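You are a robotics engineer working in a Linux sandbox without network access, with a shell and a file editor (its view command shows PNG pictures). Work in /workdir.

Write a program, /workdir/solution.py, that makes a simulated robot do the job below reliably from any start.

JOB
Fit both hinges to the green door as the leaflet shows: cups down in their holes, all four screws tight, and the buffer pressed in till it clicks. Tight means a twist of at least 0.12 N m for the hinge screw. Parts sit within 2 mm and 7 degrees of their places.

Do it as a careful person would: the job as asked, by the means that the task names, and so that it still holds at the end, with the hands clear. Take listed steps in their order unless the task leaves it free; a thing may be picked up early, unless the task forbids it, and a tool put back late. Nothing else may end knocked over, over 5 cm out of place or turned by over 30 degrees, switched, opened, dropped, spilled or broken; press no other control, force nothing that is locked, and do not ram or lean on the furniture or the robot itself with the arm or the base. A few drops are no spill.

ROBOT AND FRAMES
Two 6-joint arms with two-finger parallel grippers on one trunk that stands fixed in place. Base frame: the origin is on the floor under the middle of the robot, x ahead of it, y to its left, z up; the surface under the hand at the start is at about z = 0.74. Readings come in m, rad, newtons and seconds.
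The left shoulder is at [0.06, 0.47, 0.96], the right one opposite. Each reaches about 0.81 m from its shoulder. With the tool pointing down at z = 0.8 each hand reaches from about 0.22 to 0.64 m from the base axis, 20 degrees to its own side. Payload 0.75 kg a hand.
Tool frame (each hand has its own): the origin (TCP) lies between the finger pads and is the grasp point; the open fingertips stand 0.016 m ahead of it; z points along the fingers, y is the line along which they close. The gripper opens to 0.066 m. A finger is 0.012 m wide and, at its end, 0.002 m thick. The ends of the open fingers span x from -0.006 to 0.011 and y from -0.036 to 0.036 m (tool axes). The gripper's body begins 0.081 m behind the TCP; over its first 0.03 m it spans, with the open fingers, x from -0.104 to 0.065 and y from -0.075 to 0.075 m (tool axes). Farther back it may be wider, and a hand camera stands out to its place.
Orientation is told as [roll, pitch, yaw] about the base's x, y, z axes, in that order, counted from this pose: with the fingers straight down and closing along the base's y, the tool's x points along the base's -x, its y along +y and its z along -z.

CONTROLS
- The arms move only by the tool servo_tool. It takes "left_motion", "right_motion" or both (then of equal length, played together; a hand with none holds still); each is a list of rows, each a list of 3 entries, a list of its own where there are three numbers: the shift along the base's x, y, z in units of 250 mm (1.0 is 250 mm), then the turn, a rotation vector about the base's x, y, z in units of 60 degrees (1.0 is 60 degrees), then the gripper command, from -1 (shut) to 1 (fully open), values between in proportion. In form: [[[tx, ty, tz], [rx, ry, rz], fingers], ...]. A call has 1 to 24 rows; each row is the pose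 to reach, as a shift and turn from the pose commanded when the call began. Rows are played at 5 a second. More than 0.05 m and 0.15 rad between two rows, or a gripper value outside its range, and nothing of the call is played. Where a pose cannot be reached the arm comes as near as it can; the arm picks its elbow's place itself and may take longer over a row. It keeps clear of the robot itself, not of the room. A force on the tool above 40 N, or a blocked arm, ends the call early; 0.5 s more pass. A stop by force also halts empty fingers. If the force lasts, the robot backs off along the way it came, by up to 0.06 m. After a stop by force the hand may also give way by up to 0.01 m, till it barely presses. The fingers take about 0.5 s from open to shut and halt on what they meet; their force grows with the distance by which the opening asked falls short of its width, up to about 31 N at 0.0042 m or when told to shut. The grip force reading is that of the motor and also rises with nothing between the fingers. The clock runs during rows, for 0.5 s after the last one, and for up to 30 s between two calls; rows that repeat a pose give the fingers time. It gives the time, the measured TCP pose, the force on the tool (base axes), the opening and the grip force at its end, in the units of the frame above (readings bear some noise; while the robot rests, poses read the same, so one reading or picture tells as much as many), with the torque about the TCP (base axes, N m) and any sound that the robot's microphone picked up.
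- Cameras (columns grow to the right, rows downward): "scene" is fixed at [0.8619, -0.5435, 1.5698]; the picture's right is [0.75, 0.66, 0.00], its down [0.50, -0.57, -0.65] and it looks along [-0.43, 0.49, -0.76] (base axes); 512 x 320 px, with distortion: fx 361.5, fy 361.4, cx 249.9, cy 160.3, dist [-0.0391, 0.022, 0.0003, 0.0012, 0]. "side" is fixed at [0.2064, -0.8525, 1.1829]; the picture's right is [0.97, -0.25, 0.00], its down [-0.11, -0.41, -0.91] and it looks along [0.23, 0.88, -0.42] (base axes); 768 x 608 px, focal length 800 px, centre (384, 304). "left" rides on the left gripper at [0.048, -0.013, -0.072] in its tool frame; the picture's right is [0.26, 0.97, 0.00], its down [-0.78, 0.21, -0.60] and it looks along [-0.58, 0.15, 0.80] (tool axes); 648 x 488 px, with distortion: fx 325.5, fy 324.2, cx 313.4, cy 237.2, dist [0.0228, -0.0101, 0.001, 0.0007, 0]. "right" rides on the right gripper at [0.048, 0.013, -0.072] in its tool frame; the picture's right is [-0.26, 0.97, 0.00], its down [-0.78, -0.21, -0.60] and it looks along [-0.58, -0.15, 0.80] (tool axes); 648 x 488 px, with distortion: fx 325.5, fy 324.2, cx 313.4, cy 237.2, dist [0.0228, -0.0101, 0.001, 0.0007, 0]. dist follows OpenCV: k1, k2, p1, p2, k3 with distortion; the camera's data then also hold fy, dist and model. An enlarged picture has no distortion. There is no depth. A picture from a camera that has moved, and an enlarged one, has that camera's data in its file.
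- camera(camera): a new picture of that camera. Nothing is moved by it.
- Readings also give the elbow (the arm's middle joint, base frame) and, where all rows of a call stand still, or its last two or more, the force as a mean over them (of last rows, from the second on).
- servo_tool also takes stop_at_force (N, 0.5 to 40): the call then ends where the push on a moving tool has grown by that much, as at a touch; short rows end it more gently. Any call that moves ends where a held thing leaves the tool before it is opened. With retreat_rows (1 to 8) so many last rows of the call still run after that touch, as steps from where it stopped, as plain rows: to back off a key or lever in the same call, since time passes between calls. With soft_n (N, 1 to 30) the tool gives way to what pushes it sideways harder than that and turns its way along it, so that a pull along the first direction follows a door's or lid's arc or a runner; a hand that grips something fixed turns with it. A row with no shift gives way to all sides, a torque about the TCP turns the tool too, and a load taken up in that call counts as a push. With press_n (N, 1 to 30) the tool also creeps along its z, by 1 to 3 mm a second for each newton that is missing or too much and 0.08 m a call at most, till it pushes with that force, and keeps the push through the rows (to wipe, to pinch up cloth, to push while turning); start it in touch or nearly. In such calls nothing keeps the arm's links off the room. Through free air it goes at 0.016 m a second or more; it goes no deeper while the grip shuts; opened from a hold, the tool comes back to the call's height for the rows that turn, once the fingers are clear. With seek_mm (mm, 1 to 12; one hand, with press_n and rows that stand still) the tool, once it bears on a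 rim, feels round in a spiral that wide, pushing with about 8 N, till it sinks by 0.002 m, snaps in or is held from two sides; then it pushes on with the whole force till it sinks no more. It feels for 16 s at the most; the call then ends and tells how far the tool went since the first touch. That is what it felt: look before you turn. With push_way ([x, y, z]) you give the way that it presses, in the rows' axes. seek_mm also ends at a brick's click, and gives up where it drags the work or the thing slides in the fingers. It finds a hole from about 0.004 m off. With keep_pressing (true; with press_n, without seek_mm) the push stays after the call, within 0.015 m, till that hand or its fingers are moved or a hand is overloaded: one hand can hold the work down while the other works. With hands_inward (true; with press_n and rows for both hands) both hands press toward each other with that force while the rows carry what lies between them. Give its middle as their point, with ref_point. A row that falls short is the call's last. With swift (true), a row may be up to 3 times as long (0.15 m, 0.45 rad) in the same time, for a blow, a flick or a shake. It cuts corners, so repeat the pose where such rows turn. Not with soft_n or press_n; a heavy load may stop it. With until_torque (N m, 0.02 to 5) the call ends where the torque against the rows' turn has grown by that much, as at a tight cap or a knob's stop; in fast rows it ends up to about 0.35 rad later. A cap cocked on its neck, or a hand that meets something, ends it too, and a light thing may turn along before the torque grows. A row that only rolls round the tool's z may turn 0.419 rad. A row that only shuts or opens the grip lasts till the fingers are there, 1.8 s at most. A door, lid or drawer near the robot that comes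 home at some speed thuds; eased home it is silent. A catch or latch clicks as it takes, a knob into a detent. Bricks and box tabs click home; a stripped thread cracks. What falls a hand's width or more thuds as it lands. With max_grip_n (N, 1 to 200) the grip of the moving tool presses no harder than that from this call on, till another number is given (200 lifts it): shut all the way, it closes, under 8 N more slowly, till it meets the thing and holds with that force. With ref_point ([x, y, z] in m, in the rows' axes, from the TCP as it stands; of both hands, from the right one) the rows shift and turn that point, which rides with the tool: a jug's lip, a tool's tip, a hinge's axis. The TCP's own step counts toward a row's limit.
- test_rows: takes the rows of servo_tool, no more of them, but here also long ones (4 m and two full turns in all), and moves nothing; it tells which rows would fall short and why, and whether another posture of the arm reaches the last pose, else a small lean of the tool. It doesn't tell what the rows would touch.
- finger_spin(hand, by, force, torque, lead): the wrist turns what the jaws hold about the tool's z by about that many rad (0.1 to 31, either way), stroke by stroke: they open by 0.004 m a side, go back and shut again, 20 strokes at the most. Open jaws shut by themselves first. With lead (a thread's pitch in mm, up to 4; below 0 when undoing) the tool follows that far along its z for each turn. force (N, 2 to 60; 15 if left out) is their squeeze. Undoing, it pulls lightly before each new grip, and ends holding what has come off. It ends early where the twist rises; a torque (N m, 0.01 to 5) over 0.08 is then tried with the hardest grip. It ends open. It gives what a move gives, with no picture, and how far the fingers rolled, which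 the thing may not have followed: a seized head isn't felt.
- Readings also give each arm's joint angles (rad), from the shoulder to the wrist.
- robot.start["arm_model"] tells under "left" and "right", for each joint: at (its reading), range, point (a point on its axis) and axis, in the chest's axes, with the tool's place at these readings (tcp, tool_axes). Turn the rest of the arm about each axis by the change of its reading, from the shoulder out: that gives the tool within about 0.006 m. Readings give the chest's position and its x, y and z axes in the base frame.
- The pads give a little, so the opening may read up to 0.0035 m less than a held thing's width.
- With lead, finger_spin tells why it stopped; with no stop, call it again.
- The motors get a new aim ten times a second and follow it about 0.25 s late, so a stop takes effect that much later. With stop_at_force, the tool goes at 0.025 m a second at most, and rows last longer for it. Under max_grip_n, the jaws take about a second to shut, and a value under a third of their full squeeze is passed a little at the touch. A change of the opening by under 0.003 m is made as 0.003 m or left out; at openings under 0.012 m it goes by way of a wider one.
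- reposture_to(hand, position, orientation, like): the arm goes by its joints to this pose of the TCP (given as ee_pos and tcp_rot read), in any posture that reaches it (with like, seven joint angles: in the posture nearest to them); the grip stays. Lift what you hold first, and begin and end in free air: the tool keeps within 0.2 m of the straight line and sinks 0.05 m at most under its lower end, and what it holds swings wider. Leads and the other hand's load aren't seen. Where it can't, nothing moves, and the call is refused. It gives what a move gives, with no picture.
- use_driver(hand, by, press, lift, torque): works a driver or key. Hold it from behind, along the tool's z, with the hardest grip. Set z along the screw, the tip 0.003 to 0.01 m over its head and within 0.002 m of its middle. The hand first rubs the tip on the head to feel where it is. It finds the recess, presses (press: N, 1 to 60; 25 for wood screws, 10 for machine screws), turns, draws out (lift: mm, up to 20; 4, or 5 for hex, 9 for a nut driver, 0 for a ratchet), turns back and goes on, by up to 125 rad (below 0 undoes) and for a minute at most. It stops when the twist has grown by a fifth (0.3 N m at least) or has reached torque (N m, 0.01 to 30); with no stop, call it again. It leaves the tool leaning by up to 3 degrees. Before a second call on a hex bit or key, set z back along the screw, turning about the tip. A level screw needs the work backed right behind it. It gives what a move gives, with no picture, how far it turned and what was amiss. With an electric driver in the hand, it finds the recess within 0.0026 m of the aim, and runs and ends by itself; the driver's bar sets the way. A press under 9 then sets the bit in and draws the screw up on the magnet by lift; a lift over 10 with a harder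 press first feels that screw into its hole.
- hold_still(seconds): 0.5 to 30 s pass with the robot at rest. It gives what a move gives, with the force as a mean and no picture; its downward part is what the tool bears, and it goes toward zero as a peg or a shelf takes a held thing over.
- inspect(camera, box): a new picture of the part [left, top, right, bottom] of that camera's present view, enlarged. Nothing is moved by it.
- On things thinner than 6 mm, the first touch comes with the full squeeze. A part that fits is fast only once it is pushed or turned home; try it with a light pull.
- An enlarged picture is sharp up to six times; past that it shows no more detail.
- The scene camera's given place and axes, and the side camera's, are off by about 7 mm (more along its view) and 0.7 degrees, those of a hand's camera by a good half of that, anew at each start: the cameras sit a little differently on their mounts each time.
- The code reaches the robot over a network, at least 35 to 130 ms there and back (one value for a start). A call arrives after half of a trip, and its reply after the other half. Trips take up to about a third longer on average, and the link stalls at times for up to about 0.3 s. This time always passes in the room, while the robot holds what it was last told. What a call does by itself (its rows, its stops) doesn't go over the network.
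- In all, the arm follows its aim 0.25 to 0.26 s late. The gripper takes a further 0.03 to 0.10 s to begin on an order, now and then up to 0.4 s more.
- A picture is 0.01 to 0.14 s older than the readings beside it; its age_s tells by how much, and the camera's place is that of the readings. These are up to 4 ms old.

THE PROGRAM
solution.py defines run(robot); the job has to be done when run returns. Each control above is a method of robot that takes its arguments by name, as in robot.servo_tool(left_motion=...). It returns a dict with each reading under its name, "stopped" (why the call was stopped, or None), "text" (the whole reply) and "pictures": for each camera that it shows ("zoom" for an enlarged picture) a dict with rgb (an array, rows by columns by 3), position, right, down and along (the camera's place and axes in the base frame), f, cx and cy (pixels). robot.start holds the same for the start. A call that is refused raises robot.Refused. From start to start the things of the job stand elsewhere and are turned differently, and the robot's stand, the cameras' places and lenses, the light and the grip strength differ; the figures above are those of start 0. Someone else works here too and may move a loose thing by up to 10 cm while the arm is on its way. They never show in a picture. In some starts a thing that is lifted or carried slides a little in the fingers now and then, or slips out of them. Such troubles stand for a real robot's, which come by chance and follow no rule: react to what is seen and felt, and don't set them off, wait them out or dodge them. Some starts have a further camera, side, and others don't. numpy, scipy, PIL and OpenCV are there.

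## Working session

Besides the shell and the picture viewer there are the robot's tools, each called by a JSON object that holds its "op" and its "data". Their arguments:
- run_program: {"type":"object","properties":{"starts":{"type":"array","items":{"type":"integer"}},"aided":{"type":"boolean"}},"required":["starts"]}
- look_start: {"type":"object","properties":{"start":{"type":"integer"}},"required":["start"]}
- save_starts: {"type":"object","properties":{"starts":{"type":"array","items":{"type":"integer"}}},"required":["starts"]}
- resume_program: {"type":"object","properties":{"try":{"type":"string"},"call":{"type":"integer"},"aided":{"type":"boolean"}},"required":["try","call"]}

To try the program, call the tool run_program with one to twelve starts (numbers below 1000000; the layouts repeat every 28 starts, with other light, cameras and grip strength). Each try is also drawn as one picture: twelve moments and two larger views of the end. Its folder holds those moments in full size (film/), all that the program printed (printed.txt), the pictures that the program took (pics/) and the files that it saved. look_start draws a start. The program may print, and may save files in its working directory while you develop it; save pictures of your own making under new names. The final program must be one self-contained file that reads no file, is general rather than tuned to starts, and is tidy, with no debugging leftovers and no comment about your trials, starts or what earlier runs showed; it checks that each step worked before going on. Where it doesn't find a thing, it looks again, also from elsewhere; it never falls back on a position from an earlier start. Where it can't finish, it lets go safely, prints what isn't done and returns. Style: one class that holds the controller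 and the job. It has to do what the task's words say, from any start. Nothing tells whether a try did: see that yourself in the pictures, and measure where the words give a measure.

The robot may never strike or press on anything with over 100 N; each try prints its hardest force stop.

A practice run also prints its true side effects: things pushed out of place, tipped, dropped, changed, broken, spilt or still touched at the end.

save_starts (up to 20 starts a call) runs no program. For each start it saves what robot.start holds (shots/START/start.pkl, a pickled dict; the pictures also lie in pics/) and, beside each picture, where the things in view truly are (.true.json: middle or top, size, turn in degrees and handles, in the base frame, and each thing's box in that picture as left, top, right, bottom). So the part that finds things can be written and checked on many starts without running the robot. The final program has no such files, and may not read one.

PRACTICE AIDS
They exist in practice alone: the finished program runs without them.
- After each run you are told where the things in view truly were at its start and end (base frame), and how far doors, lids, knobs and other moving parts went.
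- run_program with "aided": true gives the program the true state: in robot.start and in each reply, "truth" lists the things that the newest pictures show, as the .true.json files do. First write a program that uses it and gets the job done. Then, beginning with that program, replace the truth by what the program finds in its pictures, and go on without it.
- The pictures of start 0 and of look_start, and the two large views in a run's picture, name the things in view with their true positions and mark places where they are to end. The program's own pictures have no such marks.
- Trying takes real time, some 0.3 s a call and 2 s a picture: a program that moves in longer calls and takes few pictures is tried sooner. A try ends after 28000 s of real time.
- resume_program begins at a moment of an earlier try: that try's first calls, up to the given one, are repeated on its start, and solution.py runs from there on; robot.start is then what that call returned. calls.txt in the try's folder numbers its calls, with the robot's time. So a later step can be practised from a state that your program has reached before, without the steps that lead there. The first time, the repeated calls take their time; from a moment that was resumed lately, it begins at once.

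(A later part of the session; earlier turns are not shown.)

```bash
cd /workdir; mkdir -p tmp; cat > tools_list.py <<'E'
import json,glob,os,pickle
for s in range(28):
    T={}
    for f in glob.glob(f'shots/{s}/pics/*.true.json'):
        for t in json.load(open(f))['things']:
            T[(t['name'],tuple(t['centre']))]=t
    d=pickle.load(open(f'shots/{s}/start.pkl','rb'))
    print('== start',s,list(d['pictures']),d['left_ee_pos'],d['right_ee_pos'],d['chest position'])
    for k,t in sorted(T.items()):
        if 'shaft' in k[0]: continue
        print('   ',k[0][:22].ljust(22),t['centre'],t.get('size') if k[0] in('wall unit door',) or s==0 else '',t.get('yaw'),t.get('tilt'),t.get('now',''), t.get('axis',''))
E
python3 tools_list.py | head -250
```

```text
== start 0 ['scene', 'right', 'left', 'side'] [0.284, 0.0556, 1.08] [0.3884, -0.3204, 1.0534] [-0.0002, -0.0001, 0.96]
    concealed hinge        [0.426, 0.445, 0.763] [0.066, 0.046, 0.085] 63.0 90  
    concealed hinge        [0.722, 0.323, 0.783] [0.066, 0.046, 0.085] 64.0 0  
    cross screwdriver      [0.745, -0.357, 0.841] [0.032, 0.028, 0.19] -83.0 1  
    door buffer            [0.464, -0.42, 0.748] [0.016, 0.016, 0.02] 9.0 90  
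    electric cross screwdr [0.733, -0.274, 0.899] [0.042, 0.042, 0.134] -83.0 0  
    hinge screw            [0.386, -0.18, 0.744] [0.011, 0.011, 0.017] -137.0 77  
    hinge screw            [0.389, -0.262, 0.744] [0.011, 0.011, 0.017] -49.0 77  
    hinge screw            [0.438, -0.378, 0.744] [0.011, 0.011, 0.017] 162.0 77  
    hinge screw            [0.6, -0.245, 0.744] [0.011, 0.011, 0.017] -126.0 76  
    screw block            [0.495, -0.3, 0.749] [0.09, 0.14, 0.018] -90.0 0  
    tool block             [0.74, -0.316, 0.775] [0.19, 0.07, 0.07] -83.0 0  
    wall unit door         [0.555, 0.0, 0.749] [0.397, 0.26, 0.018] -90.0 0  
    way bar (green end pus [0.729, -0.274, 0.848] None None None 0.005 [-0.99, -0.13, -0.01]
== start 1 ['scene', 'right', 'left', 'side'] [0.2886, 0.0127, 1.0424] [0.3435, -0.3643, 1.0404] [0.0001, -0.0001, 0.96]
    concealed hinge        [0.339, 0.119, 0.772]  163.0 60  
    concealed hinge        [0.562, 0.312, 0.783]  157.0 0  
    cross screwdriver      [0.589, -0.497, 0.841]  -105.0 1  
    door buffer            [0.277, -0.397, 0.748]  -145.0 90  
    electric cross screwdr [0.609, -0.416, 0.899]  -105.0 0  
    hinge block            [0.465, 0.21, 0.749]  -90.0 0  
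    hinge screw            [0.299, -0.231, 0.744]  104.0 77  
    hinge screw            [0.303, -0.323, 0.744]  103.0 77  
    hinge screw            [0.417, -0.512, 0.744]  36.0 76  
    hinge screw            [0.607, -0.325, 0.744]  101.0 77  
    screw block            [0.395, -0.4, 0.749]  -90.0 0  
    tool block             [0.599, -0.457, 0.775]  -105.0 0  
    wall unit door         [0.455, -0.1, 0.749] [0.397, 0.26, 0.018] -90.0 0  
    way bar (green end pus [0.605, -0.415, 0.848]  None None 0.005 [-0.97, 0.26, -0.01]
== start 2 ['scene', 'right', 'left', 'side'] [0.3905, 0.1464, 0.9727] [0.3067, -0.1769, 1.0599] [-0.0, 0.0003, 0.9599]
    concealed hinge        [0.453, 0.541, 0.783]  -102.0 0  
    concealed hinge        [0.668, 0.38, 0.783]  52.0 0  
    cross screwdriver      [0.618, -0.298, 0.841]  -95.0 1  
    door buffer            [0.465, -0.297, 0.748]  -140.0 90  
    electric cross screwdr [0.625, -0.215, 0.899]  -95.0 0  
    hinge block            [0.515, 0.41, 0.749]  -90.0 0  
    hinge screw            [0.35, 0.055, 0.744]  -74.0 77  
    hinge screw            [0.351, -0.198, 0.744]  66.0 77  
    hinge screw            [0.357, -0.119, 0.744]  70.0 77  
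    hinge screw            [0.418, -0.283, 0.744]  -140.0 77  
    screw block            [0.445, -0.2, 0.749]  -90.0 0  
    tool block             [0.622, -0.257, 0.775]  -95.0 0  
    wall unit door         [0.505, 0.1, 0.749] [0.397, 0.26, 0.018] -90.0 0  
    way bar (green end pus [0.62, -0.214, 0.848]  None None 0.005 [-1.0, 0.09, -0.01]
== start 3 ['scene', 'right', 'left', 'side'] [0.3655, 0.2022, 1.0375] [0.3303, -0.1231, 0.9837] [-0.0, -0.0, 0.9599]
    concealed hinge        [0.485, 0.599, 0.762]  18.0 90  
    concealed hinge        [0.584, 0.366, 0.783]  -81.0 0  
    cross screwdriver      [0.596, -0.276, 0.841]  -98.0 1  
    door buffer            [0.297, -0.141, 0.748]  28.0 90  
    electric cross screwdr [0.606, -0.193, 0.899]  -98.0 0  
    hinge block            [0.447, 0.451, 0.749]  -96.0 0  
    hinge screw            [0.278, -0.212, 0.744]  109.0 77  
    hinge screw            [0.291, -0.088, 0.744]  142.0 77  
    hinge screw            [0.321, -0.274, 0.744]  49.0 77  
    hinge screw            [0.497, -0.183, 0.744]  178.0 77  
    screw block            [0.395, -0.2, 0.749]  -90.0 0  
    tool block             [0.601, -0.235, 0.775]  -98.0 0  
    wall unit door         [0.455, 0.1, 0.749] [0.397, 0.26, 0.018] -90.0 0  
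    way bar (green end pus [0.601, -0.193, 0.848]  None None 0.005 [-0.99, 0.13, -0.01]
== start 4 ['scene', 'right', 'left', 'side'] [0.3831, 0.6337, 1.0008] [0.4103, -0.3457, 1.0528] [-0.0001, -0.0, 0.96]
    concealed hinge        [0.515, 0.451, 0.783]  -171.0 0  
    concealed hinge        [0.767, 0.273, 0.783]  64.0 0  
    cross screwdriver      [0.659, -0.391, 0.841]  -115.0 1  
    door buffer            [0.448, -0.362, 0.748]  -37.0 90  
    electric cross screwdr [0.693, -0.315, 0.899]  -115.0 0  
    hinge block            [0.515, 0.31, 0.749]  -90.0 0  
    hinge screw            [0.345, -0.121, 0.744]  128.0 77  
    hinge screw            [0.359, -0.063, 0.744]  97.0 77  
    hinge screw            [0.404, -0.451, 0.744]  -171.0 77  
    hinge screw            [0.576, -0.331, 0.744]  92.0 76  
    screw block            [0.445, -0.3, 0.749]  -90.0 0  
    tool block             [0.676, -0.354, 0.775]  -115.0 0  
    way bar (green end pus [0.689, -0.313, 0.848]  None None 0.005 [-0.9, 0.43, -0.01]
== start 5 ['scene', 'right', 'left', 'side'] [0.2825, 0.0627, 1.0635] [0.3685, -0.2842, 1.0753] [0.0001, 0.0001, 0.96]
    concealed hinge        [0.381, 0.328, 0.763]  11.0 90  
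    concealed hinge        [0.507, 0.454, 0.763]  71.0 90  
    cross screwdriver      [0.672, -0.391, 0.841]  -73.0 1  
    door buffer            [0.559, -0.264, 0.748]  -180.0 90  
    electric cross screwdr [0.647, -0.311, 0.899]  -73.0 0  
    hinge screw            [0.347, -0.382, 0.744]  106.0 77  
    hinge screw            [0.395, -0.377, 0.744]  86.0 77  
    hinge screw            [0.451, -0.231, 0.744]  -168.0 77  
    hinge screw            [0.487, -0.376, 0.744]  -34.0 77  
    screw block            [0.445, -0.3, 0.749]  -90.0 0  
    tool block             [0.66, -0.351, 0.775]  -73.0 0  
    wall unit door         [0.505, 0.0, 0.749] [0.397, 0.26, 0.018] -90.0 0  
    way bar (green end pus [0.642, -0.312, 0.848]  None None 0.005 [-0.96, -0.29, -0.01]
== start 6 ['scene', 'right', 'left', 'side'] [0.3457, 0.0697, 1.0031] [0.3972, -0.3777, 0.9763] [-0.0001, -0.0002, 0.9602]
    concealed hinge        [0.468, 0.26, 0.786]  -94.0 11  
    concealed hinge        [0.624, 0.382, 0.763]  -35.0 90  
    cross screwdriver      [0.583, -0.473, 0.841]  -82.0 1  
    door buffer            [0.34, -0.427, 0.748]  -60.0 90  
    electric cross screwdr [0.571, -0.39, 0.899]  -82.0 0  
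    hinge block            [0.591, 0.248, 0.749]  -86.0 0  
    hinge screw            [0.337, -0.116, 0.744]  -61.0 77  
    hinge screw            [0.346, -0.353, 0.744]  119.0 77  
    hinge screw            [0.414, -0.284, 0.744]  -88.0 77  
    hinge screw            [0.666, -0.303, 0.744]  -62.0 77  
    screw block            [0.445, -0.35, 0.749]  -90.0 0  
    tool block             [0.578, -0.432, 0.775]  -82.0 0  
    wall unit door         [0.505, -0.05, 0.749] [0.397, 0.26, 0.018] -90.0 0  
    way bar (green end pus [0.566, -0.39, 0.848]  None None 0.005 [-0.99, -0.13, -0.01]
== start 7 ['scene', 'right', 'left', 'side'] [0.2651, 0.1175, 1.0635] [0.349, -0.2297, 1.0696] [-0.0, -0.0001, 0.96]
    concealed hinge        [0.338, 0.355, 0.783]  -120.0 0  
    concealed hinge        [0.636, 0.395, 0.783]  -134.0 0  
    cross screwdriver      [0.674, -0.266, 0.841]  -111.0 1  
    door buffer            [0.276, -0.131, 0.748]  169.0 90  
    electric cross screwdr [0.702, -0.187, 0.899]  -111.0 0  
    hinge screw            [0.295, 0.145, 0.744]  86.0 77  
    hinge screw            [0.35, -0.314, 0.744]  -131.0 77  
    hinge screw            [0.476, -0.148, 0.744]  -160.0 77  
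    hinge screw            [0.52, -0.161, 0.744]  73.0 77  
    screw block            [0.357, -0.179, 0.749]  -86.0 0  
    wall unit door         [0.455, 0.1, 0.749] [0.397, 0.26, 0.018] -90.0 0  
    way bar (green end pus [0.698, -0.186, 0.848]  None None 0.005 [-0.93, 0.36, -0.01]
== start 8 ['scene', 'right', 'left', 'side'] [0.278, 0.0799, 1.0553] [0.3539, -0.222, 1.0453] [0.0001, 0.0001, 0.96]
    concealed hinge        [0.474, 0.224, 0.783]  53.0 0  
    concealed hinge        [0.647, 0.386, 0.783]  -152.0 0  
    door buffer            [0.633, -0.388, 0.748]  48.0 90  
    hinge screw            [0.425, -0.01, 0.744]  -173.0 77  
    hinge screw            [0.448, -0.109, 0.744]  -135.0 77  
    hinge screw            [0.494, -0.429, 0.744]  -166.0 77  
    hinge screw            [0.581, -0.467, 0.744]  -34.0 77  
    screw block            [0.545, -0.35, 0.749]  -90.0 0  
    wall unit door         [0.605, -0.05, 0.749] [0.397, 0.26, 0.018] -90.0 0  
== start 9 ['scene', 'right', 'left', 'side'] [0.2881, 0.0263, 1.0371] [0.3786, -0.2895, 1.0616] [-0.0001, 0.0, 0.96]
    concealed hinge        [0.367, 0.286, 0.783]  100.0 0  
    concealed hinge        [0.511, 0.436, 0.783]  157.0 0  
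    cross screwdriver      [0.684, -0.399, 0.841]  -84.0 1  
    door buffer            [0.421, -0.222, 0.748]  171.0 90  
    electric cross screwdr [0.675, -0.316, 0.899]  -84.0 0  
    hinge screw            [0.335, -0.115, 0.744]  168.0 77  
    hinge screw            [0.402, -0.437, 0.744]  -177.0 77  
    hinge screw            [0.469, -0.432, 0.744]  95.0 77  
    hinge screw            [0.513, -0.386, 0.744]  -54.0 77  
    screw block            [0.445, -0.3, 0.749]  -90.0 0  
    tool block             [0.68, -0.358, 0.775]  -84.0 0  
    wall unit door         [0.505, 0.0, 0.749] [0.397, 0.26, 0.018] -90.0 0  
    way bar (green end pus [0.67, -0.316, 0.848]  None None 0.005 [-1.0, -0.1, -0.01]
== start 10 ['scene', 'right', 'left', 'side'] [0.3406, 0.0934, 1.0428] [0.3142, -0.1606, 1.0638] [-0.0002, -0.0, 0.9602]
    concealed hinge        [0.451, 0.332, 0.786]  4.0 11  
    concealed hinge        [0.634, 0.4, 0.783]  -157.0 0  
    cross screwdriver      [0.531, -0.281, 0.841]  -97.0 1  
    door buffer            [0.388, -0.134, 0.748]  157.0 90  
    electric cross screwdr [0.54, -0.197, 0.899]  -97.0 0  
    hinge screw            [0.322, -0.281, 0.744]  125.0 77  
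    hinge screw            [0.342, -0.129, 0.744]  168.0 77  
    hinge screw            [0.36, -0.315, 0.744]  -168.0 77  
    hinge screw            [0.422, -0.262, 0.744]  104.0 77  
    screw block            [0.395, -0.2, 0.749]  -90.0 0  
    tool block             [0.536, -0.24, 0.775]  -97.0 0  
    wall unit door         [0.455, 0.1, 0.749] [0.397, 0.26, 0.018] -90.0 0  
    way bar (green end pus [0.535, -0.197, 0.848]  None None 0.005 [-0.99, 0.12, -0.01]
== start 11 ['scene', 'right', 'left', 'side'] [0.2862, 0.0396, 1.0445] [0.3509, -0.2268, 1.0563] [-0.0001, 0.0003, 0.9602]
    concealed hinge        [0.38, 0.458, 0.762]  98.0 90  
    concealed hinge        [0.679, 0.295, 0.783]  138.0 0  
    cross screwdriver      [0.615, -0.392, 0.841]  -121.0 1  
    door buffer            [0.448, -0.37, 0.748]  59.0 90  
    electric cross screwdr [0.657, -0.319, 0.899]  -121.0 0  
    hinge screw            [0.347, -0.276, 0.744]  87.0 77  
    hinge screw            [0.351, -0.228, 0.744]  63.0 77  
    hinge screw            [0.379, -0.405, 0.744]  -116.0 77  
    hinge screw            [0.38, -0.221, 0.744]  114.0 77  
    screw block            [0.445, -0.3, 0.749]  -90.0 0  
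    tool block             [0.636, -0.357, 0.775]  -121.0 0  
    wall unit door         [0.505, 0.0, 0.749] [0.397, 0.26, 0.018] -90.0 0  
    way bar (green end pus [0.653, -0.317, 0.848]  None None 0.005 [-0.86, 0.51, -0.01]
== start 12 ['scene', 'right', 'left', 'side'] [0.3456, 0.071, 0.9777] [0.3207, -0.2686, 1.0821] [-0.0001, -0.0001, 0.9601]
    concealed hinge        [0.365, 0.311, 0.783]  106.0 0  
    concealed hinge        [0.763, 0.41, 0.783]  -100.0 0  
    cross screwdriver      [0.694, -0.317, 0.841]  -111.0 1  
    door buffer            [0.56, -0.214, 0.748]  148.0 90  
    electric cross screwdr [0.723, -0.239, 0.899]  -111.0 0  
    hinge block            [0.515, 0.36, 0.749]  -90.0 0  
    hinge screw            [0.324, -0.239, 0.744]  -169.0 77  
    hinge screw            [0.374, -0.175, 0.744]  -175.0 77  
    hinge screw            [0.445, -0.336, 0.744]  180.0 77  
    hinge screw            [0.587, -0.297, 0.744]  96.0 77  
    screw block            [0.445, -0.25, 0.749]  -90.0 0  
    wall unit door         [0.505, 0.05, 0.749] [0.397, 0.26, 0.018] -90.0 0  
== start 13 ['scene', 'right', 'left', 'side'] [0.3443, 0.0747, 0.9746] [0.3423, -0.2396, 0.9947] [-0.0001, -0.0, 0.9599]
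    concealed hinge        [0.382, 0.347, 0.763]  64.0 90  
    concealed hinge        [0.628, 0.43, 0.783]  177.0 0  
    door buffer            [0.516, -0.365, 0.748]  103.0 90  
    electric cross screwdr [0.724, -0.257, 0.899]  -52.0 0  
    hinge block            [0.552, 0.303, 0.749]  -97.0 0  
    hinge screw            [0.324, -0.154, 0.744]  -135.0 77  
    hinge screw            [0.344, -0.066, 0.744]  97.0 77  
    hinge screw            [0.562, -0.257, 0.744]  -42.0 77  
    hinge screw            [0.587, -0.363, 0.744]  -77.0 77  
    screw block            [0.445, -0.3, 0.749]  -90.0 0  
    wall unit door         [0.505, 0.0, 0.749] [0.397, 0.26, 0.018] -90.0 0  
    way bar (green end pus [0.72, -0.26, 0.848]  None None 0.005 [-0.78, -0.62, -0.01]
== start 14 ['scene', 'right', 'left', 'side'] [0.3702, 0.1938, 1.0014] [0.3269, -0.1332, 1.0179] [0.0, 0.0, 0.9601]
    concealed hinge        [0.389, 0.484, 0.783]  -155.0 0  
    concealed hinge        [0.707, 0.359, 0.783]  108.0 0  
    cross screwdriver      [0.651, -0.325, 0.841]  -80.0 1  
    door buffer            [0.559, -0.234, 0.748]  -170.0 90  
    electric cross screwdr [0.636, -0.243, 0.899]  -80.0 0  
    hinge block            [0.515, 0.36, 0.749]  -90.0 0  
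    hinge screw            [0.334, -0.03, 0.744]  -127.0 77  
    hinge screw            [0.335, -0.057, 0.744]  162.0 77  
    hinge screw            [0.352, 0.126, 0.744]  47.0 77  
    hinge screw            [0.517, -0.33, 0.744]  -124.0 77  
    screw block            [0.445, -0.25, 0.749]  -90.0 0  
    tool block             [0.644, -0.284, 0.775]  -80.0 0  
    wall unit door         [0.505, 0.05, 0.749] [0.397, 0.26, 0.018] -90.0 0  
    way bar (green end pus [0.631, -0.244, 0.848]  None None 0.005 [-0.99, -0.17, -0.01]
== start 15 ['scene', 'right', 'left', 'side'] [0.2886, 0.0069, 1.0524] [0.3799, -0.3922, 1.0519] [0.0, 0.0001, 0.9599]
    concealed hinge        [0.375, 0.263, 0.763]  132.0 90  
    concealed hinge        [0.605, 0.477, 0.783]  133.0 0  
    cross screwdriver      [0.732, -0.343, 0.841]  -75.0 1  
    door buffer            [0.482, -0.364, 0.748]  104.0 90  
    electric cross screwdr [0.709, -0.262, 0.899]  -75.0 0  
    hinge screw            [0.336, -0.288, 0.744]  -59.0 77  
    hinge screw            [0.35, -0.343, 0.744]  -140.0 77  
    hinge screw            [0.429, -0.433, 0.744]  -141.0 77  
    hinge screw            [0.449, -0.339, 0.744]  101.0 77  
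    screw block            [0.445, -0.25, 0.749]  -90.0 0  
    tool block             [0.721, -0.303, 0.775]  -75.0 0  
    wall unit door         [0.505, 0.05, 0.749] [0.397, 0.26, 0.018] -90.0 0  
    way bar (green end pus [0.704, -0.264, 0.848]  None None 0.005 [-0.96, -0.27, -0.01]
== start 16 ['scene', 'right', 'left', 'side'] [0.3338, 0.1146, 1.0148] [0.3609, -0.2106, 1.0313] [0.0, 0.0002, 0.96]
    concealed hinge        [0.406, 0.476, 0.783]  -99.0 0  
    concealed hinge        [0.695, 0.428, 0.783]  -150.0 0  
    cross screwdriver      [0.656, -0.33, 0.841]  -111.0 1  
    door buffer            [0.532, -0.244, 0.748]  119.0 90  
    electric cross screwdr [0.685, -0.252, 0.899]  -111.0 0  
    hinge block            [0.515, 0.36, 0.749]  -90.0 0  
    hinge screw            [0.344, -0.211, 0.744]  -173.0 77  
    hinge screw            [0.347, -0.028, 0.744]  109.0 77  
    hinge screw            [0.375, -0.322, 0.744]  -148.0 77  
    hinge screw            [0.545, -0.372, 0.744]  151.0 77  
    screw block            [0.452, -0.233, 0.749]  -86.0 0  
    tool block             [0.67, -0.292, 0.775]  -111.0 0  
    wall unit door         [0.505, 0.05, 0.749] [0.397, 0.26, 0.018] -90.0 0  
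    way bar (green end pus [0.681, -0.25, 0.848]  None None 0.005 [-0.93, 0.36, -0.01]
== start 17 ['scene', 'right', 'left', 'side'] [0.3192, 0.7217, 0.9866] [0.3354, -0.1088, 1.0415] [0.0001, 0.0001, 0.9599]
    concealed hinge        [0.656, 0.429, 0.783]  -154.0 0  
    concealed hinge        [0.675, 0.249, 0.762]  -160.0 90  
    cross screwdriver      [0.646, -0.31, 0.841]  -54.0 1  
    door buffer            [0.335, -0.126, 0.748]  -18.0 90  
    electric cross screwdr [0.595, -0.243, 0.899]  -54.0 0  
    hinge screw            [0.337, -0.243, 0.744]  -153.0 76  
    hinge screw            [0.342, -0.051, 0.744]  88.0 77  
    hinge screw            [0.402, -0.339, 0.744]  179.0 77  
    hinge screw            [0.47, -0.327, 0.744]  -88.0 77  
    screw block            [0.445, -0.25, 0.749]  -90.0 0  
    tool block             [0.621, -0.277, 0.775]  -54.0 0  
    wall unit door         [0.505, 0.05, 0.749] [0.397, 0.26, 0.018] -90.0 0  Exception ignored on flushing sys.stdout:
BrokenPipeError: [Errno 32] Broken pipe
```

```bash
cd /workdir; python3 -c "
import cv2,numpy as np
for k in range(0,28,12):
    ims=[cv2.imread(f'shots/{s}/pics/000_scene.png') for s in range(k,min(k+12,28))]
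    while len(ims)<12: ims.append(ims[0]*0)
    cv2.imwrite(f'tmp/scenes{k}.png',np.vstack([np.hstack(ims[i:i+3]) for i in range(0,12,3)]))
"
```

```text
(no output)
```

View /workdir/tmp/scenes0.png

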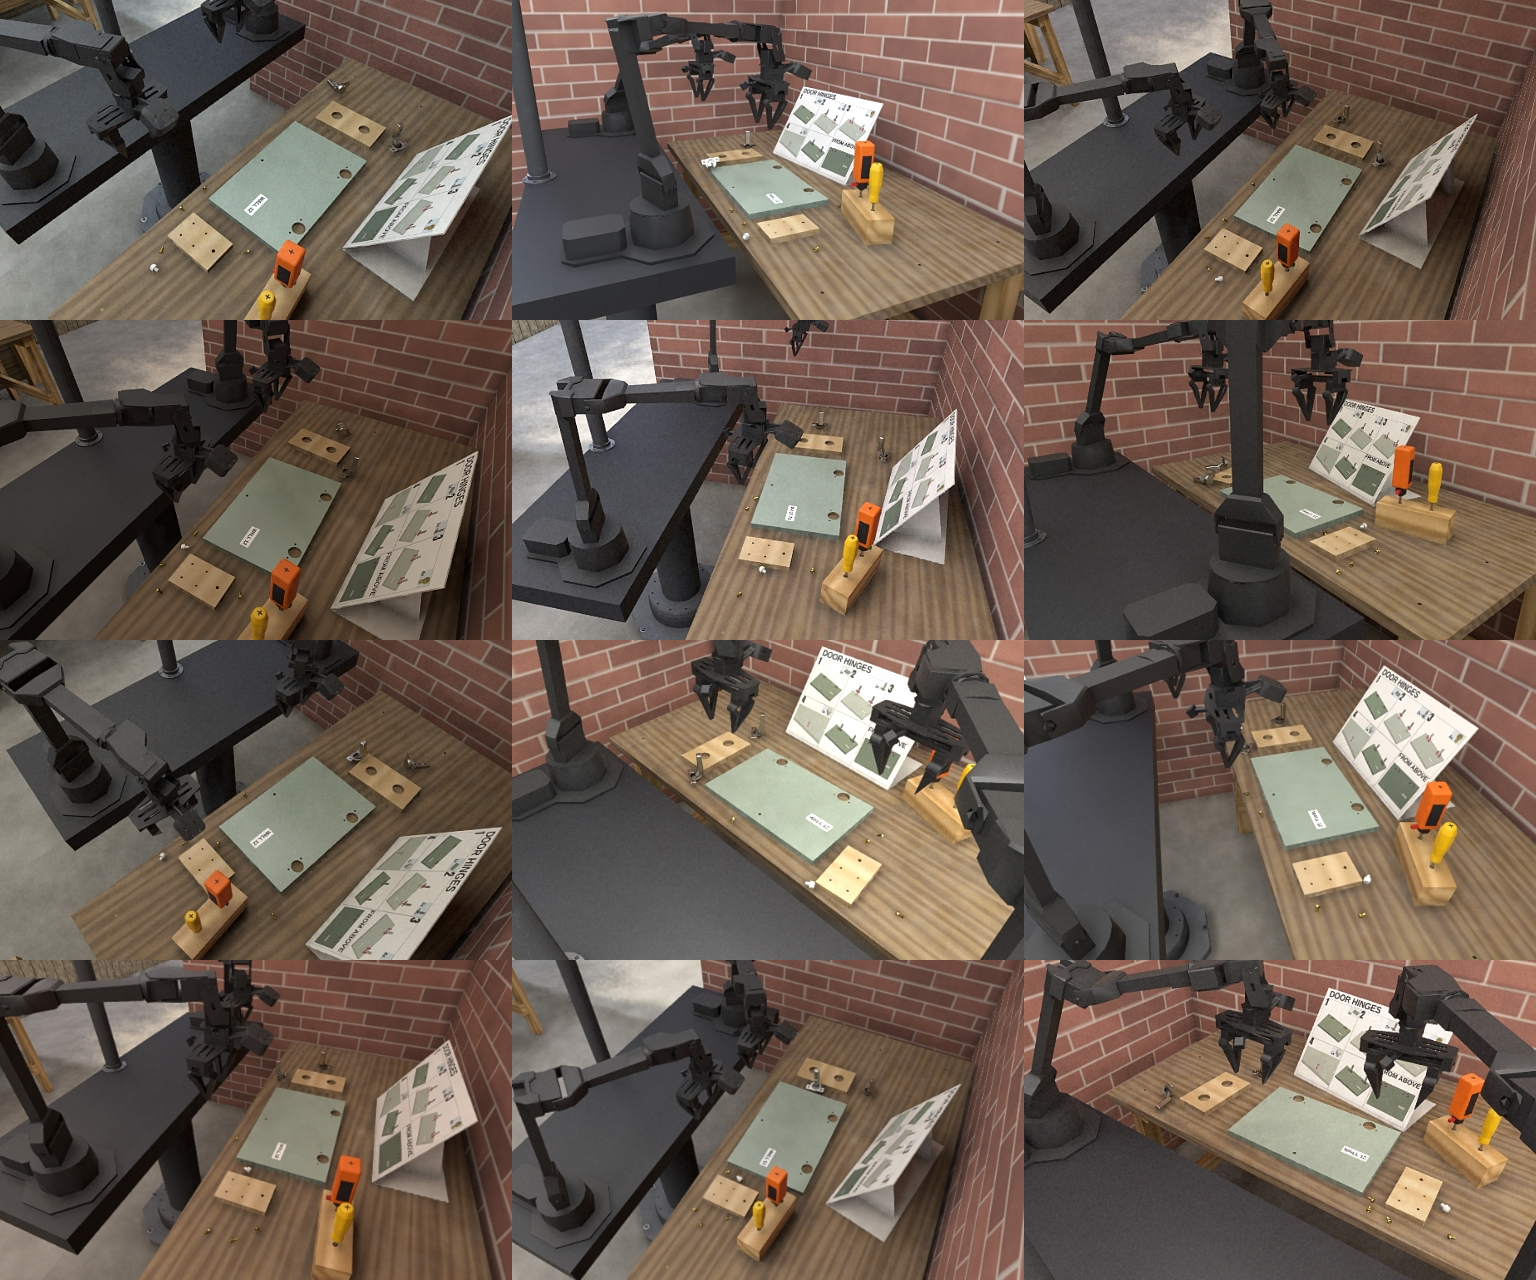

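```bash
cd /workdir; python3 tools_list.py | tail -n +251 | cut -c1-110
```

```text
    way bar (green end pus [0.592, -0.246, 0.848]  None None 0.005 [-0.81, -0.59, -0.01]
== start 18 ['scene', 'right', 'left', 'side'] [0.2889, 0.0181, 1.0512] [0.3241, -0.3387, 1.0278] [-0.0001, -0
    concealed hinge        [0.378, 0.278, 0.783]  98.0 0  
    concealed hinge        [0.709, 0.339, 0.783]  -28.0 0  
    cross screwdriver      [0.71, -0.353, 0.841]  -63.0 1  
    door buffer            [0.53, -0.294, 0.748]  -16.0 90  
    electric cross screwdr [0.671, -0.279, 0.899]  -63.0 0  
    hinge screw            [0.325, -0.147, 0.744]  -162.0 77  
    hinge screw            [0.341, -0.261, 0.744]  -159.0 77  
    hinge screw            [0.516, -0.459, 0.744]  -167.0 77  
    hinge screw            [0.588, -0.243, 0.744]  -151.0 77  
    screw block            [0.445, -0.3, 0.749]  -90.0 0  
    tool block             [0.691, -0.317, 0.775]  -63.0 0  
    wall unit door         [0.505, 0.0, 0.749] [0.397, 0.26, 0.018] -90.0 0  
    way bar (green end pus [0.667, -0.281, 0.848]  None None 0.005 [-0.89, -0.46, -0.01]
== start 19 ['scene', 'right', 'left', 'side'] [0.2824, 0.0593, 1.0421] [0.414, -0.2966, 1.0211] [0.0, -0.0001
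    concealed hinge        [0.375, 0.362, 0.763]  101.0 90  
    concealed hinge        [0.703, 0.292, 0.783]  -132.0 0  
    cross screwdriver      [0.752, -0.368, 0.841]  -85.0 1  
    door buffer            [0.57, -0.238, 0.748]  -54.0 90  
    electric cross screwdr [0.744, -0.284, 0.899]  -85.0 0  
    hinge block            [0.509, 0.297, 0.749]  -91.0 0  
    hinge screw            [0.399, -0.096, 0.744]  -107.0 77  
    hinge screw            [0.4, -0.225, 0.744]  102.0 77  
    hinge screw            [0.413, -0.394, 0.744]  146.0 77  
    hinge screw            [0.598, -0.301, 0.744]  -115.0 77  
    screw block            [0.495, -0.3, 0.749]  -90.0 0  
    tool block             [0.748, -0.327, 0.775]  -85.0 0  
    wall unit door         [0.555, 0.0, 0.749] [0.397, 0.26, 0.018] -90.0 0  
    way bar (green end pus [0.739, -0.285, 0.848]  None None 0.005 [-1.0, -0.08, -0.01]
== start 20 ['scene', 'right', 'left', 'side'] [0.2878, 0.0276, 1.0433] [0.3328, -0.341, 1.0291] [0.0002, -0.0
    concealed hinge        [0.397, 0.18, 0.789]  -94.0 0  
    concealed hinge        [0.414, 0.33, 0.783]  93.0 0  
    cross screwdriver      [0.712, -0.465, 0.841]  -88.0 1  
    door buffer            [0.526, -0.412, 0.748]  -6.0 90  
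    electric cross screwdr [0.708, -0.382, 0.899]  -88.0 0  
    hinge block            [0.444, 0.177, 0.749]  -94.0 0  
    hinge screw            [0.344, -0.247, 0.744]  -159.0 77  
    hinge screw            [0.487, -0.56, 0.744]  161.0 77  
    hinge screw            [0.58, -0.387, 0.744]  -64.0 77  
    hinge screw            [0.605, -0.425, 0.744]  -85.0 77  
    screw block            [0.445, -0.4, 0.749]  -90.0 0  
    wall unit door         [0.505, -0.1, 0.749] [0.397, 0.26, 0.018] -90.0 0  
    way bar (green end pus [0.703, -0.382, 0.848]  None None 0.005 [-1.0, -0.04, -0.01]
== start 21 ['scene', 'right', 'left', 'side'] [0.3389, 0.102, 0.9854] [0.4529, -0.303, 1.0082] [0.0001, -0.0,
    concealed hinge        [0.413, 0.346, 0.789]  -56.0 0  
    concealed hinge        [0.712, 0.348, 0.783]  177.0 0  
    cross screwdriver      [0.629, -0.318, 0.841]  -80.0 1  
    door buffer            [0.335, -0.105, 0.748]  166.0 90  
    electric cross screwdr [0.613, -0.236, 0.899]  -80.0 0  
    hinge block            [0.452, 0.372, 0.749]  -56.0 0  
    hinge screw            [0.34, -0.22, 0.744]  -124.0 77  
    hinge screw            [0.363, -0.318, 0.744]  -51.0 77  
    hinge screw            [0.533, -0.346, 0.744]  -130.0 77  
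    hinge screw            [0.549, -0.234, 0.744]  5.0 77  
    screw block            [0.445, -0.25, 0.749]  -90.0 0  
    tool block             [0.621, -0.278, 0.775]  -80.0 0  
    wall unit door         [0.505, 0.05, 0.749] [0.397, 0.26, 0.018] -90.0 0  
    way bar (green end pus [0.608, -0.237, 0.848]  None None 0.005 [-0.98, -0.18, -0.01]
== start 22 ['scene', 'right', 'left', 'side'] [0.2854, -0.0388, 0.9696] [0.4156, -0.3934, 0.9935] [0.0, 0.000
    concealed hinge        [0.431, 0.338, 0.763]  53.0 90  
    concealed hinge        [0.64, 0.192, 0.783]  -166.0 0  
    cross screwdriver      [0.663, -0.465, 0.841]  -73.0 1  
    door buffer            [0.351, -0.376, 0.748]  60.0 90  
    electric cross screwdr [0.638, -0.384, 0.899]  -73.0 0  
    hinge block            [0.485, 0.224, 0.749]  -88.0 0  
    hinge screw            [0.374, -0.535, 0.744]  50.0 77  
    hinge screw            [0.412, -0.319, 0.744]  75.0 77  
    hinge screw            [0.492, -0.578, 0.744]  -102.0 77  
    hinge screw            [0.556, -0.345, 0.744]  60.0 77  
    screw block            [0.445, -0.4, 0.749]  -90.0 0  
    tool block             [0.651, -0.425, 0.775]  -73.0 0  
    wall unit door         [0.505, -0.1, 0.749] [0.397, 0.26, 0.018] -90.0 0  
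    way bar (green end pus [0.634, -0.386, 0.848]  None None 0.005 [-0.96, -0.28, -0.01]
== start 23 ['scene', 'right', 'left', 'side'] [0.3291, 0.1288, 1.0407] [0.2654, -0.1137, 1.0761] [0.0, 0.0, 0
    concealed hinge        [0.476, 0.471, 0.783]  99.0 0  
    concealed hinge        [0.634, 0.47, 0.783]  108.0 0  
    door buffer            [0.417, -0.176, 0.748]  44.0 90  
    hinge block            [0.515, 0.36, 0.749]  -90.0 0  
    hinge screw            [0.338, -0.116, 0.744]  -156.0 77  
    hinge screw            [0.352, 0.114, 0.744]  63.0 77  
    hinge screw            [0.391, -0.359, 0.744]  -120.0 77  
    hinge screw            [0.55, -0.195, 0.744]  128.0 76  
    screw block            [0.445, -0.25, 0.749]  -90.0 0  
    wall unit door         [0.505, 0.05, 0.749] [0.397, 0.26, 0.018] -90.0 0  
== start 24 ['scene', 'right', 'left', 'side'] [0.348, 0.0583, 0.972] [0.4354, -0.4139, 0.9782] [0.0001, 0.000
    concealed hinge        [0.38, 0.411, 0.762]  -2.0 90  
    concealed hinge        [0.682, 0.311, 0.783]  100.0 0  
    cross screwdriver      [0.692, -0.333, 0.841]  -90.0 1  
    door buffer            [0.354, -0.393, 0.748]  47.0 90  
    electric cross screwdr [0.69, -0.249, 0.899]  -90.0 0  
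    hinge block            [0.513, 0.346, 0.749]  -96.0 0  
    hinge screw            [0.333, -0.17, 0.744]  149.0 77  
    hinge screw            [0.392, -0.414, 0.744]  -137.0 77  
    hinge screw            [0.546, -0.449, 0.744]  -136.0 76  
    hinge screw            [0.573, -0.228, 0.744]  -149.0 76  
    screw block            [0.445, -0.3, 0.749]  -90.0 0  
    tool block             [0.692, -0.292, 0.775]  -90.0 0  
    wall unit door         [0.505, 0.0, 0.749] [0.397, 0.26, 0.018] -90.0 0  
    way bar (green end pus [0.686, -0.249, 0.848]  None None 0.005 [-1.0, -0.01, -0.01]
== start 25 ['scene', 'right', 'left', 'side'] [0.3987, 0.5968, 0.9952] [0.3334, -0.3542, 1.0574] [-0.0, -0.0,
    concealed hinge        [0.627, 0.333, 0.783]  21.0 0  
    concealed hinge        [0.697, 0.192, 0.783]  60.0 0  
    door buffer            [0.399, -0.331, 0.748]  -159.0 90  
    electric cross screwdr [0.76, -0.362, 0.899]  -100.0 0  
    hinge screw            [0.542, -0.542, 0.744]  143.0 77  
    hinge screw            [0.586, -0.418, 0.744]  -118.0 77  
    hinge screw            [0.601, -0.469, 0.744]  30.0 76  
    hinge screw            [0.643, -0.358, 0.744]  -99.0 77  
    screw block            [0.495, -0.4, 0.749]  -90.0 0  
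== start 26 ['scene', 'right', 'left', 'side'] [0.3682, 0.1965, 0.9945] [0.3402, -0.0901, 0.9777] [0.0, -0.000
    concealed hinge        [0.42, 0.518, 0.762]  27.0 90  
    concealed hinge        [0.666, 0.317, 0.783]  47.0 0  
    cross screwdriver      [0.659, -0.34, 0.841]  -68.0 1  
    door buffer            [0.351, 0.03, 0.748]  -179.0 90  
    electric cross screwdr [0.627, -0.263, 0.899]  -68.0 0  
    hinge block            [0.496, 0.377, 0.749]  -86.0 0  
    hinge screw            [0.344, -0.057, 0.744]  -138.0 77  
    hinge screw            [0.437, -0.175, 0.744]  180.0 77  
    hinge screw            [0.443, -0.329, 0.744]  -163.0 76  
    hinge screw            [0.541, -0.18, 0.744]  146.0 76  
    screw block            [0.445, -0.25, 0.749]  -90.0 0  
    tool block             [0.644, -0.302, 0.775]  -68.0 0  
    wall unit door         [0.505, 0.05, 0.749] [0.397, 0.26, 0.018] -90.0 0  
    way bar (green end pus [0.622, -0.264, 0.848]  None None 0.005 [-0.93, -0.38, -0.01]
== start 27 ['scene', 'right', 'left', 'side'] [0.3411, 0.0912, 0.9881] [0.4043, -0.2491, 0.9811] [-0.0, 0.0, 
    concealed hinge        [0.462, 0.446, 0.783]  -120.0 0  
    concealed hinge        [0.561, 0.472, 0.783]  -172.0 0  
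    cross screwdriver      [0.712, -0.332, 0.841]  -73.0 1  
    door buffer            [0.534, -0.335, 0.748]  109.0 90  
    electric cross screwdr [0.687, -0.252, 0.899]  -73.0 0  
    hinge block            [0.515, 0.36, 0.749]  -90.0 0  
    hinge screw            [0.345, -0.132, 0.744]  -150.0 77  
    hinge screw            [0.365, -0.181, 0.744]  -52.0 77  
    hinge screw            [0.598, -0.228, 0.744]  -122.0 77  
    hinge screw            [0.606, -0.181, 0.744]  -121.0 77  
    screw block            [0.445, -0.25, 0.749]  -90.0 0  
    tool block             [0.7, -0.292, 0.775]  -73.0 0  
    wall unit door         [0.505, 0.05, 0.749] [0.397, 0.26, 0.018] -90.0 0  
    way bar (green end pus [0.682, -0.253, 0.848]  None None 0.005 [-0.95, -0.3, -0.01]
```

```bash
cd /workdir; cat > solution.py <<'E'
import numpy as np, os, sys
def run(robot):
    print(os.getcwd(), os.listdir('.'), sys.version)
    print([m for m in dir(robot) if not m.startswith('_')])
    try: print(os.listdir('/workdir'))
    except Exception as e: print(e)
    r=robot.inspect(camera='side',box=[540,40,768,310]); print(r['text']); print({k:v for k,v in r['pictures']['zoom'].items() if k!='rgb'}, r['pictures']['zoom']['rgb'].shape)
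    robot.inspect(camera='side',box=[280,150,408,240])
    robot.inspect(camera='side',box=[460,150,588,240])
    robot.inspect(camera='side',box=[490,490,618,580])
    robot.inspect(camera='left',box=[110,320,390,488])
    robot.inspect(camera='right',box=[330,290,470,450])
    r=robot.camera(camera='left'); print(r['text']); print(list(r))
E
```

```text
(no output)
```

{"op": "run_program", "data": {"starts": [0], "aided": true}}

```text
start 0: the program ran to its end; ended at 1 s after 7 calls; force stops 0; side effects: none; picture: runs/004_start0/film.png
truly, at the start (base frame, m): concealed hinge middle [0.722, 0.323, 0.783], turned 64.0 degrees; concealed hinge middle [0.426, 0.445, 0.763], turned 63.0 degrees; hinge screw middle [0.438, -0.378, 0.744], turned 162.0 degrees; hinge screw middle [0.389, -0.262, 0.744], turned -49.0 degrees; hinge screw middle [0.386, -0.18, 0.744], turned -137.0 degrees; hinge screw middle [0.6, -0.245, 0.744], turned -126.0 degrees; door buffer middle [0.464, -0.42, 0.748], turned 9.0 degrees; screw block middle [0.495, -0.3, 0.749], turned -90.0 degrees; electric cross screwdriver middle [0.733, -0.274, 0.899], turned -83.0 degrees; way bar (green end pushed in: it drives in; red: o middle [0.729, -0.274, 0.848], slid to 0.005 (shut -0.005, open 0.005); cross screwdriver middle [0.745, -0.357, 0.841], turned -83.0 degrees; wall unit door middle [0.555, 0.0, 0.749], turned -90.0 degrees; electric cross screwdriver shaft middle [0.734, -0.274, 0.795], turned to -0.0 degrees (shut 0.0, open 360.0); tool block middle [0.74, -0.316, 0.775], turned -83.0 degrees
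truly, at the end (base frame, m): concealed hinge middle [0.722, 0.323, 0.783], turned 64.0 degrees; concealed hinge middle [0.426, 0.445, 0.763], turned 63.0 degrees; hinge screw middle [0.438, -0.378, 0.744], turned 162.0 degrees; hinge screw middle [0.389, -0.262, 0.744], turned -49.0 degrees; hinge screw middle [0.386, -0.18, 0.744], turned -137.0 degrees; hinge screw middle [0.6, -0.245, 0.744], turned -126.0 degrees; door buffer middle [0.464, -0.42, 0.748], turned 9.0 degrees; screw block middle [0.495, -0.3, 0.749], turned -90.0 degrees; electric cross screwdriver middle [0.733, -0.274, 0.899], turned -83.0 degrees; way bar (green end pushed in: it drives in; red: o middle [0.729, -0.274, 0.848], slid to 0.005 (shut -0.005, open 0.005); cross screwdriver middle [0.745, -0.357, 0.841], turned -83.0 degrees; wall unit door middle [0.555, 0.0, 0.749], turned -90.0 degrees; electric cross screwdriver shaft middle [0.734, -0.274, 0.795], turned to -0.0 degrees (shut 0.0, open 360.0); tool block middle [0.74, -0.316, 0.775], turned -83.0 degrees
truly, parts that move: way bar (green end pushed in: it drives in; red: o slides from -5 (shut) to 5 (open) mm: 5 at the start, 5 to 5 on the way, 5 at the end; electric cross screwdriver shaft turns from 0 (shut) to 360 (open) degrees: -0 at the start, -0 to -0 on the way, -0 at the end
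/workdir/runs/004_start0 ['.link', 'solution.py', 'printed.txt', 'pics'] 3.13.15 (main, Aug  5 2026, 12:25:43) [GCC 15.3.0]
['Refused', 'start']
['tools_list.py', 'shots', 'solution.py', 'tmp', 'pics', 'start0', 'runs']
2.25 times; it has an f, cx and cy of its own
{'position': array([ 0.2064, -0.8525,  1.1829]), 'right': array([ 0.9681, -0.2505,  0.    ]), 'down': array([-0.1064, -0.411 , -0.9054]), 'along': array([ 0.2268,  0.8766, -0.4245]), 'f': 1802.7, 'cx': -96.7, 'cy': 594.5, 'age_s': 0.053} (608, 768, 3)
taken
['stopped', 'text', 'taken', 'truth', 'pictures']
```

```bash
cd /workdir; ls runs/004_start0 runs/004_start0/*/; cat runs/004_start0/calls.txt; python3 -c "
import cv2,numpy as np,glob
fs=sorted(glob.glob('runs/004_start0/pics/*zoom*.png'))
ims=[cv2.imread(f) for f in fs]; print([i.shape for i in ims])
ims=[cv2.resize(i,(768,608)) for i in ims]
cv2.imwrite('tmp/a.png',np.vstack([np.hstack(ims[0:2]),np.hstack(ims[2:4])]))
cv2.imwrite('tmp/b.png',np.hstack(ims[4:6]))
"
```

```text
runs/004_start0:
calls.txt
film
film.png
pics
printed.txt
solution.py

runs/004_start0/film/:
00_0s.png
01_0s.png
02_0s.png
03_0s.png
04_0s.png
05_0s.png
06_1s.png
07_1s.png
08_1s.png
09_1s.png
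10_1s.png
11_1s.png

runs/004_start0/pics/:
000_left.json
000_left.png
000_right.json
000_right.png
000_scene.json
000_scene.png
000_side.json
000_side.png
001_zoom.json
001_zoom.png
002_zoom.json
002_zoom.png
003_zoom.json
003_zoom.png
004_zoom.json
004_zoom.png
005_zoom.json
005_zoom.png
006_zoom.json
006_zoom.png
007_left.json
007_left.png
1 0.1 s inspect
2 0.2 s inspect
3 0.3 s inspect
4 0.4 s inspect
5 0.5 s inspect
6 0.6 s inspect
7 0.7 s camera
[(608, 768, 3), (608, 768, 3), (608, 768, 3), (608, 768, 3), (488, 648, 3), (488, 648, 3)]
```

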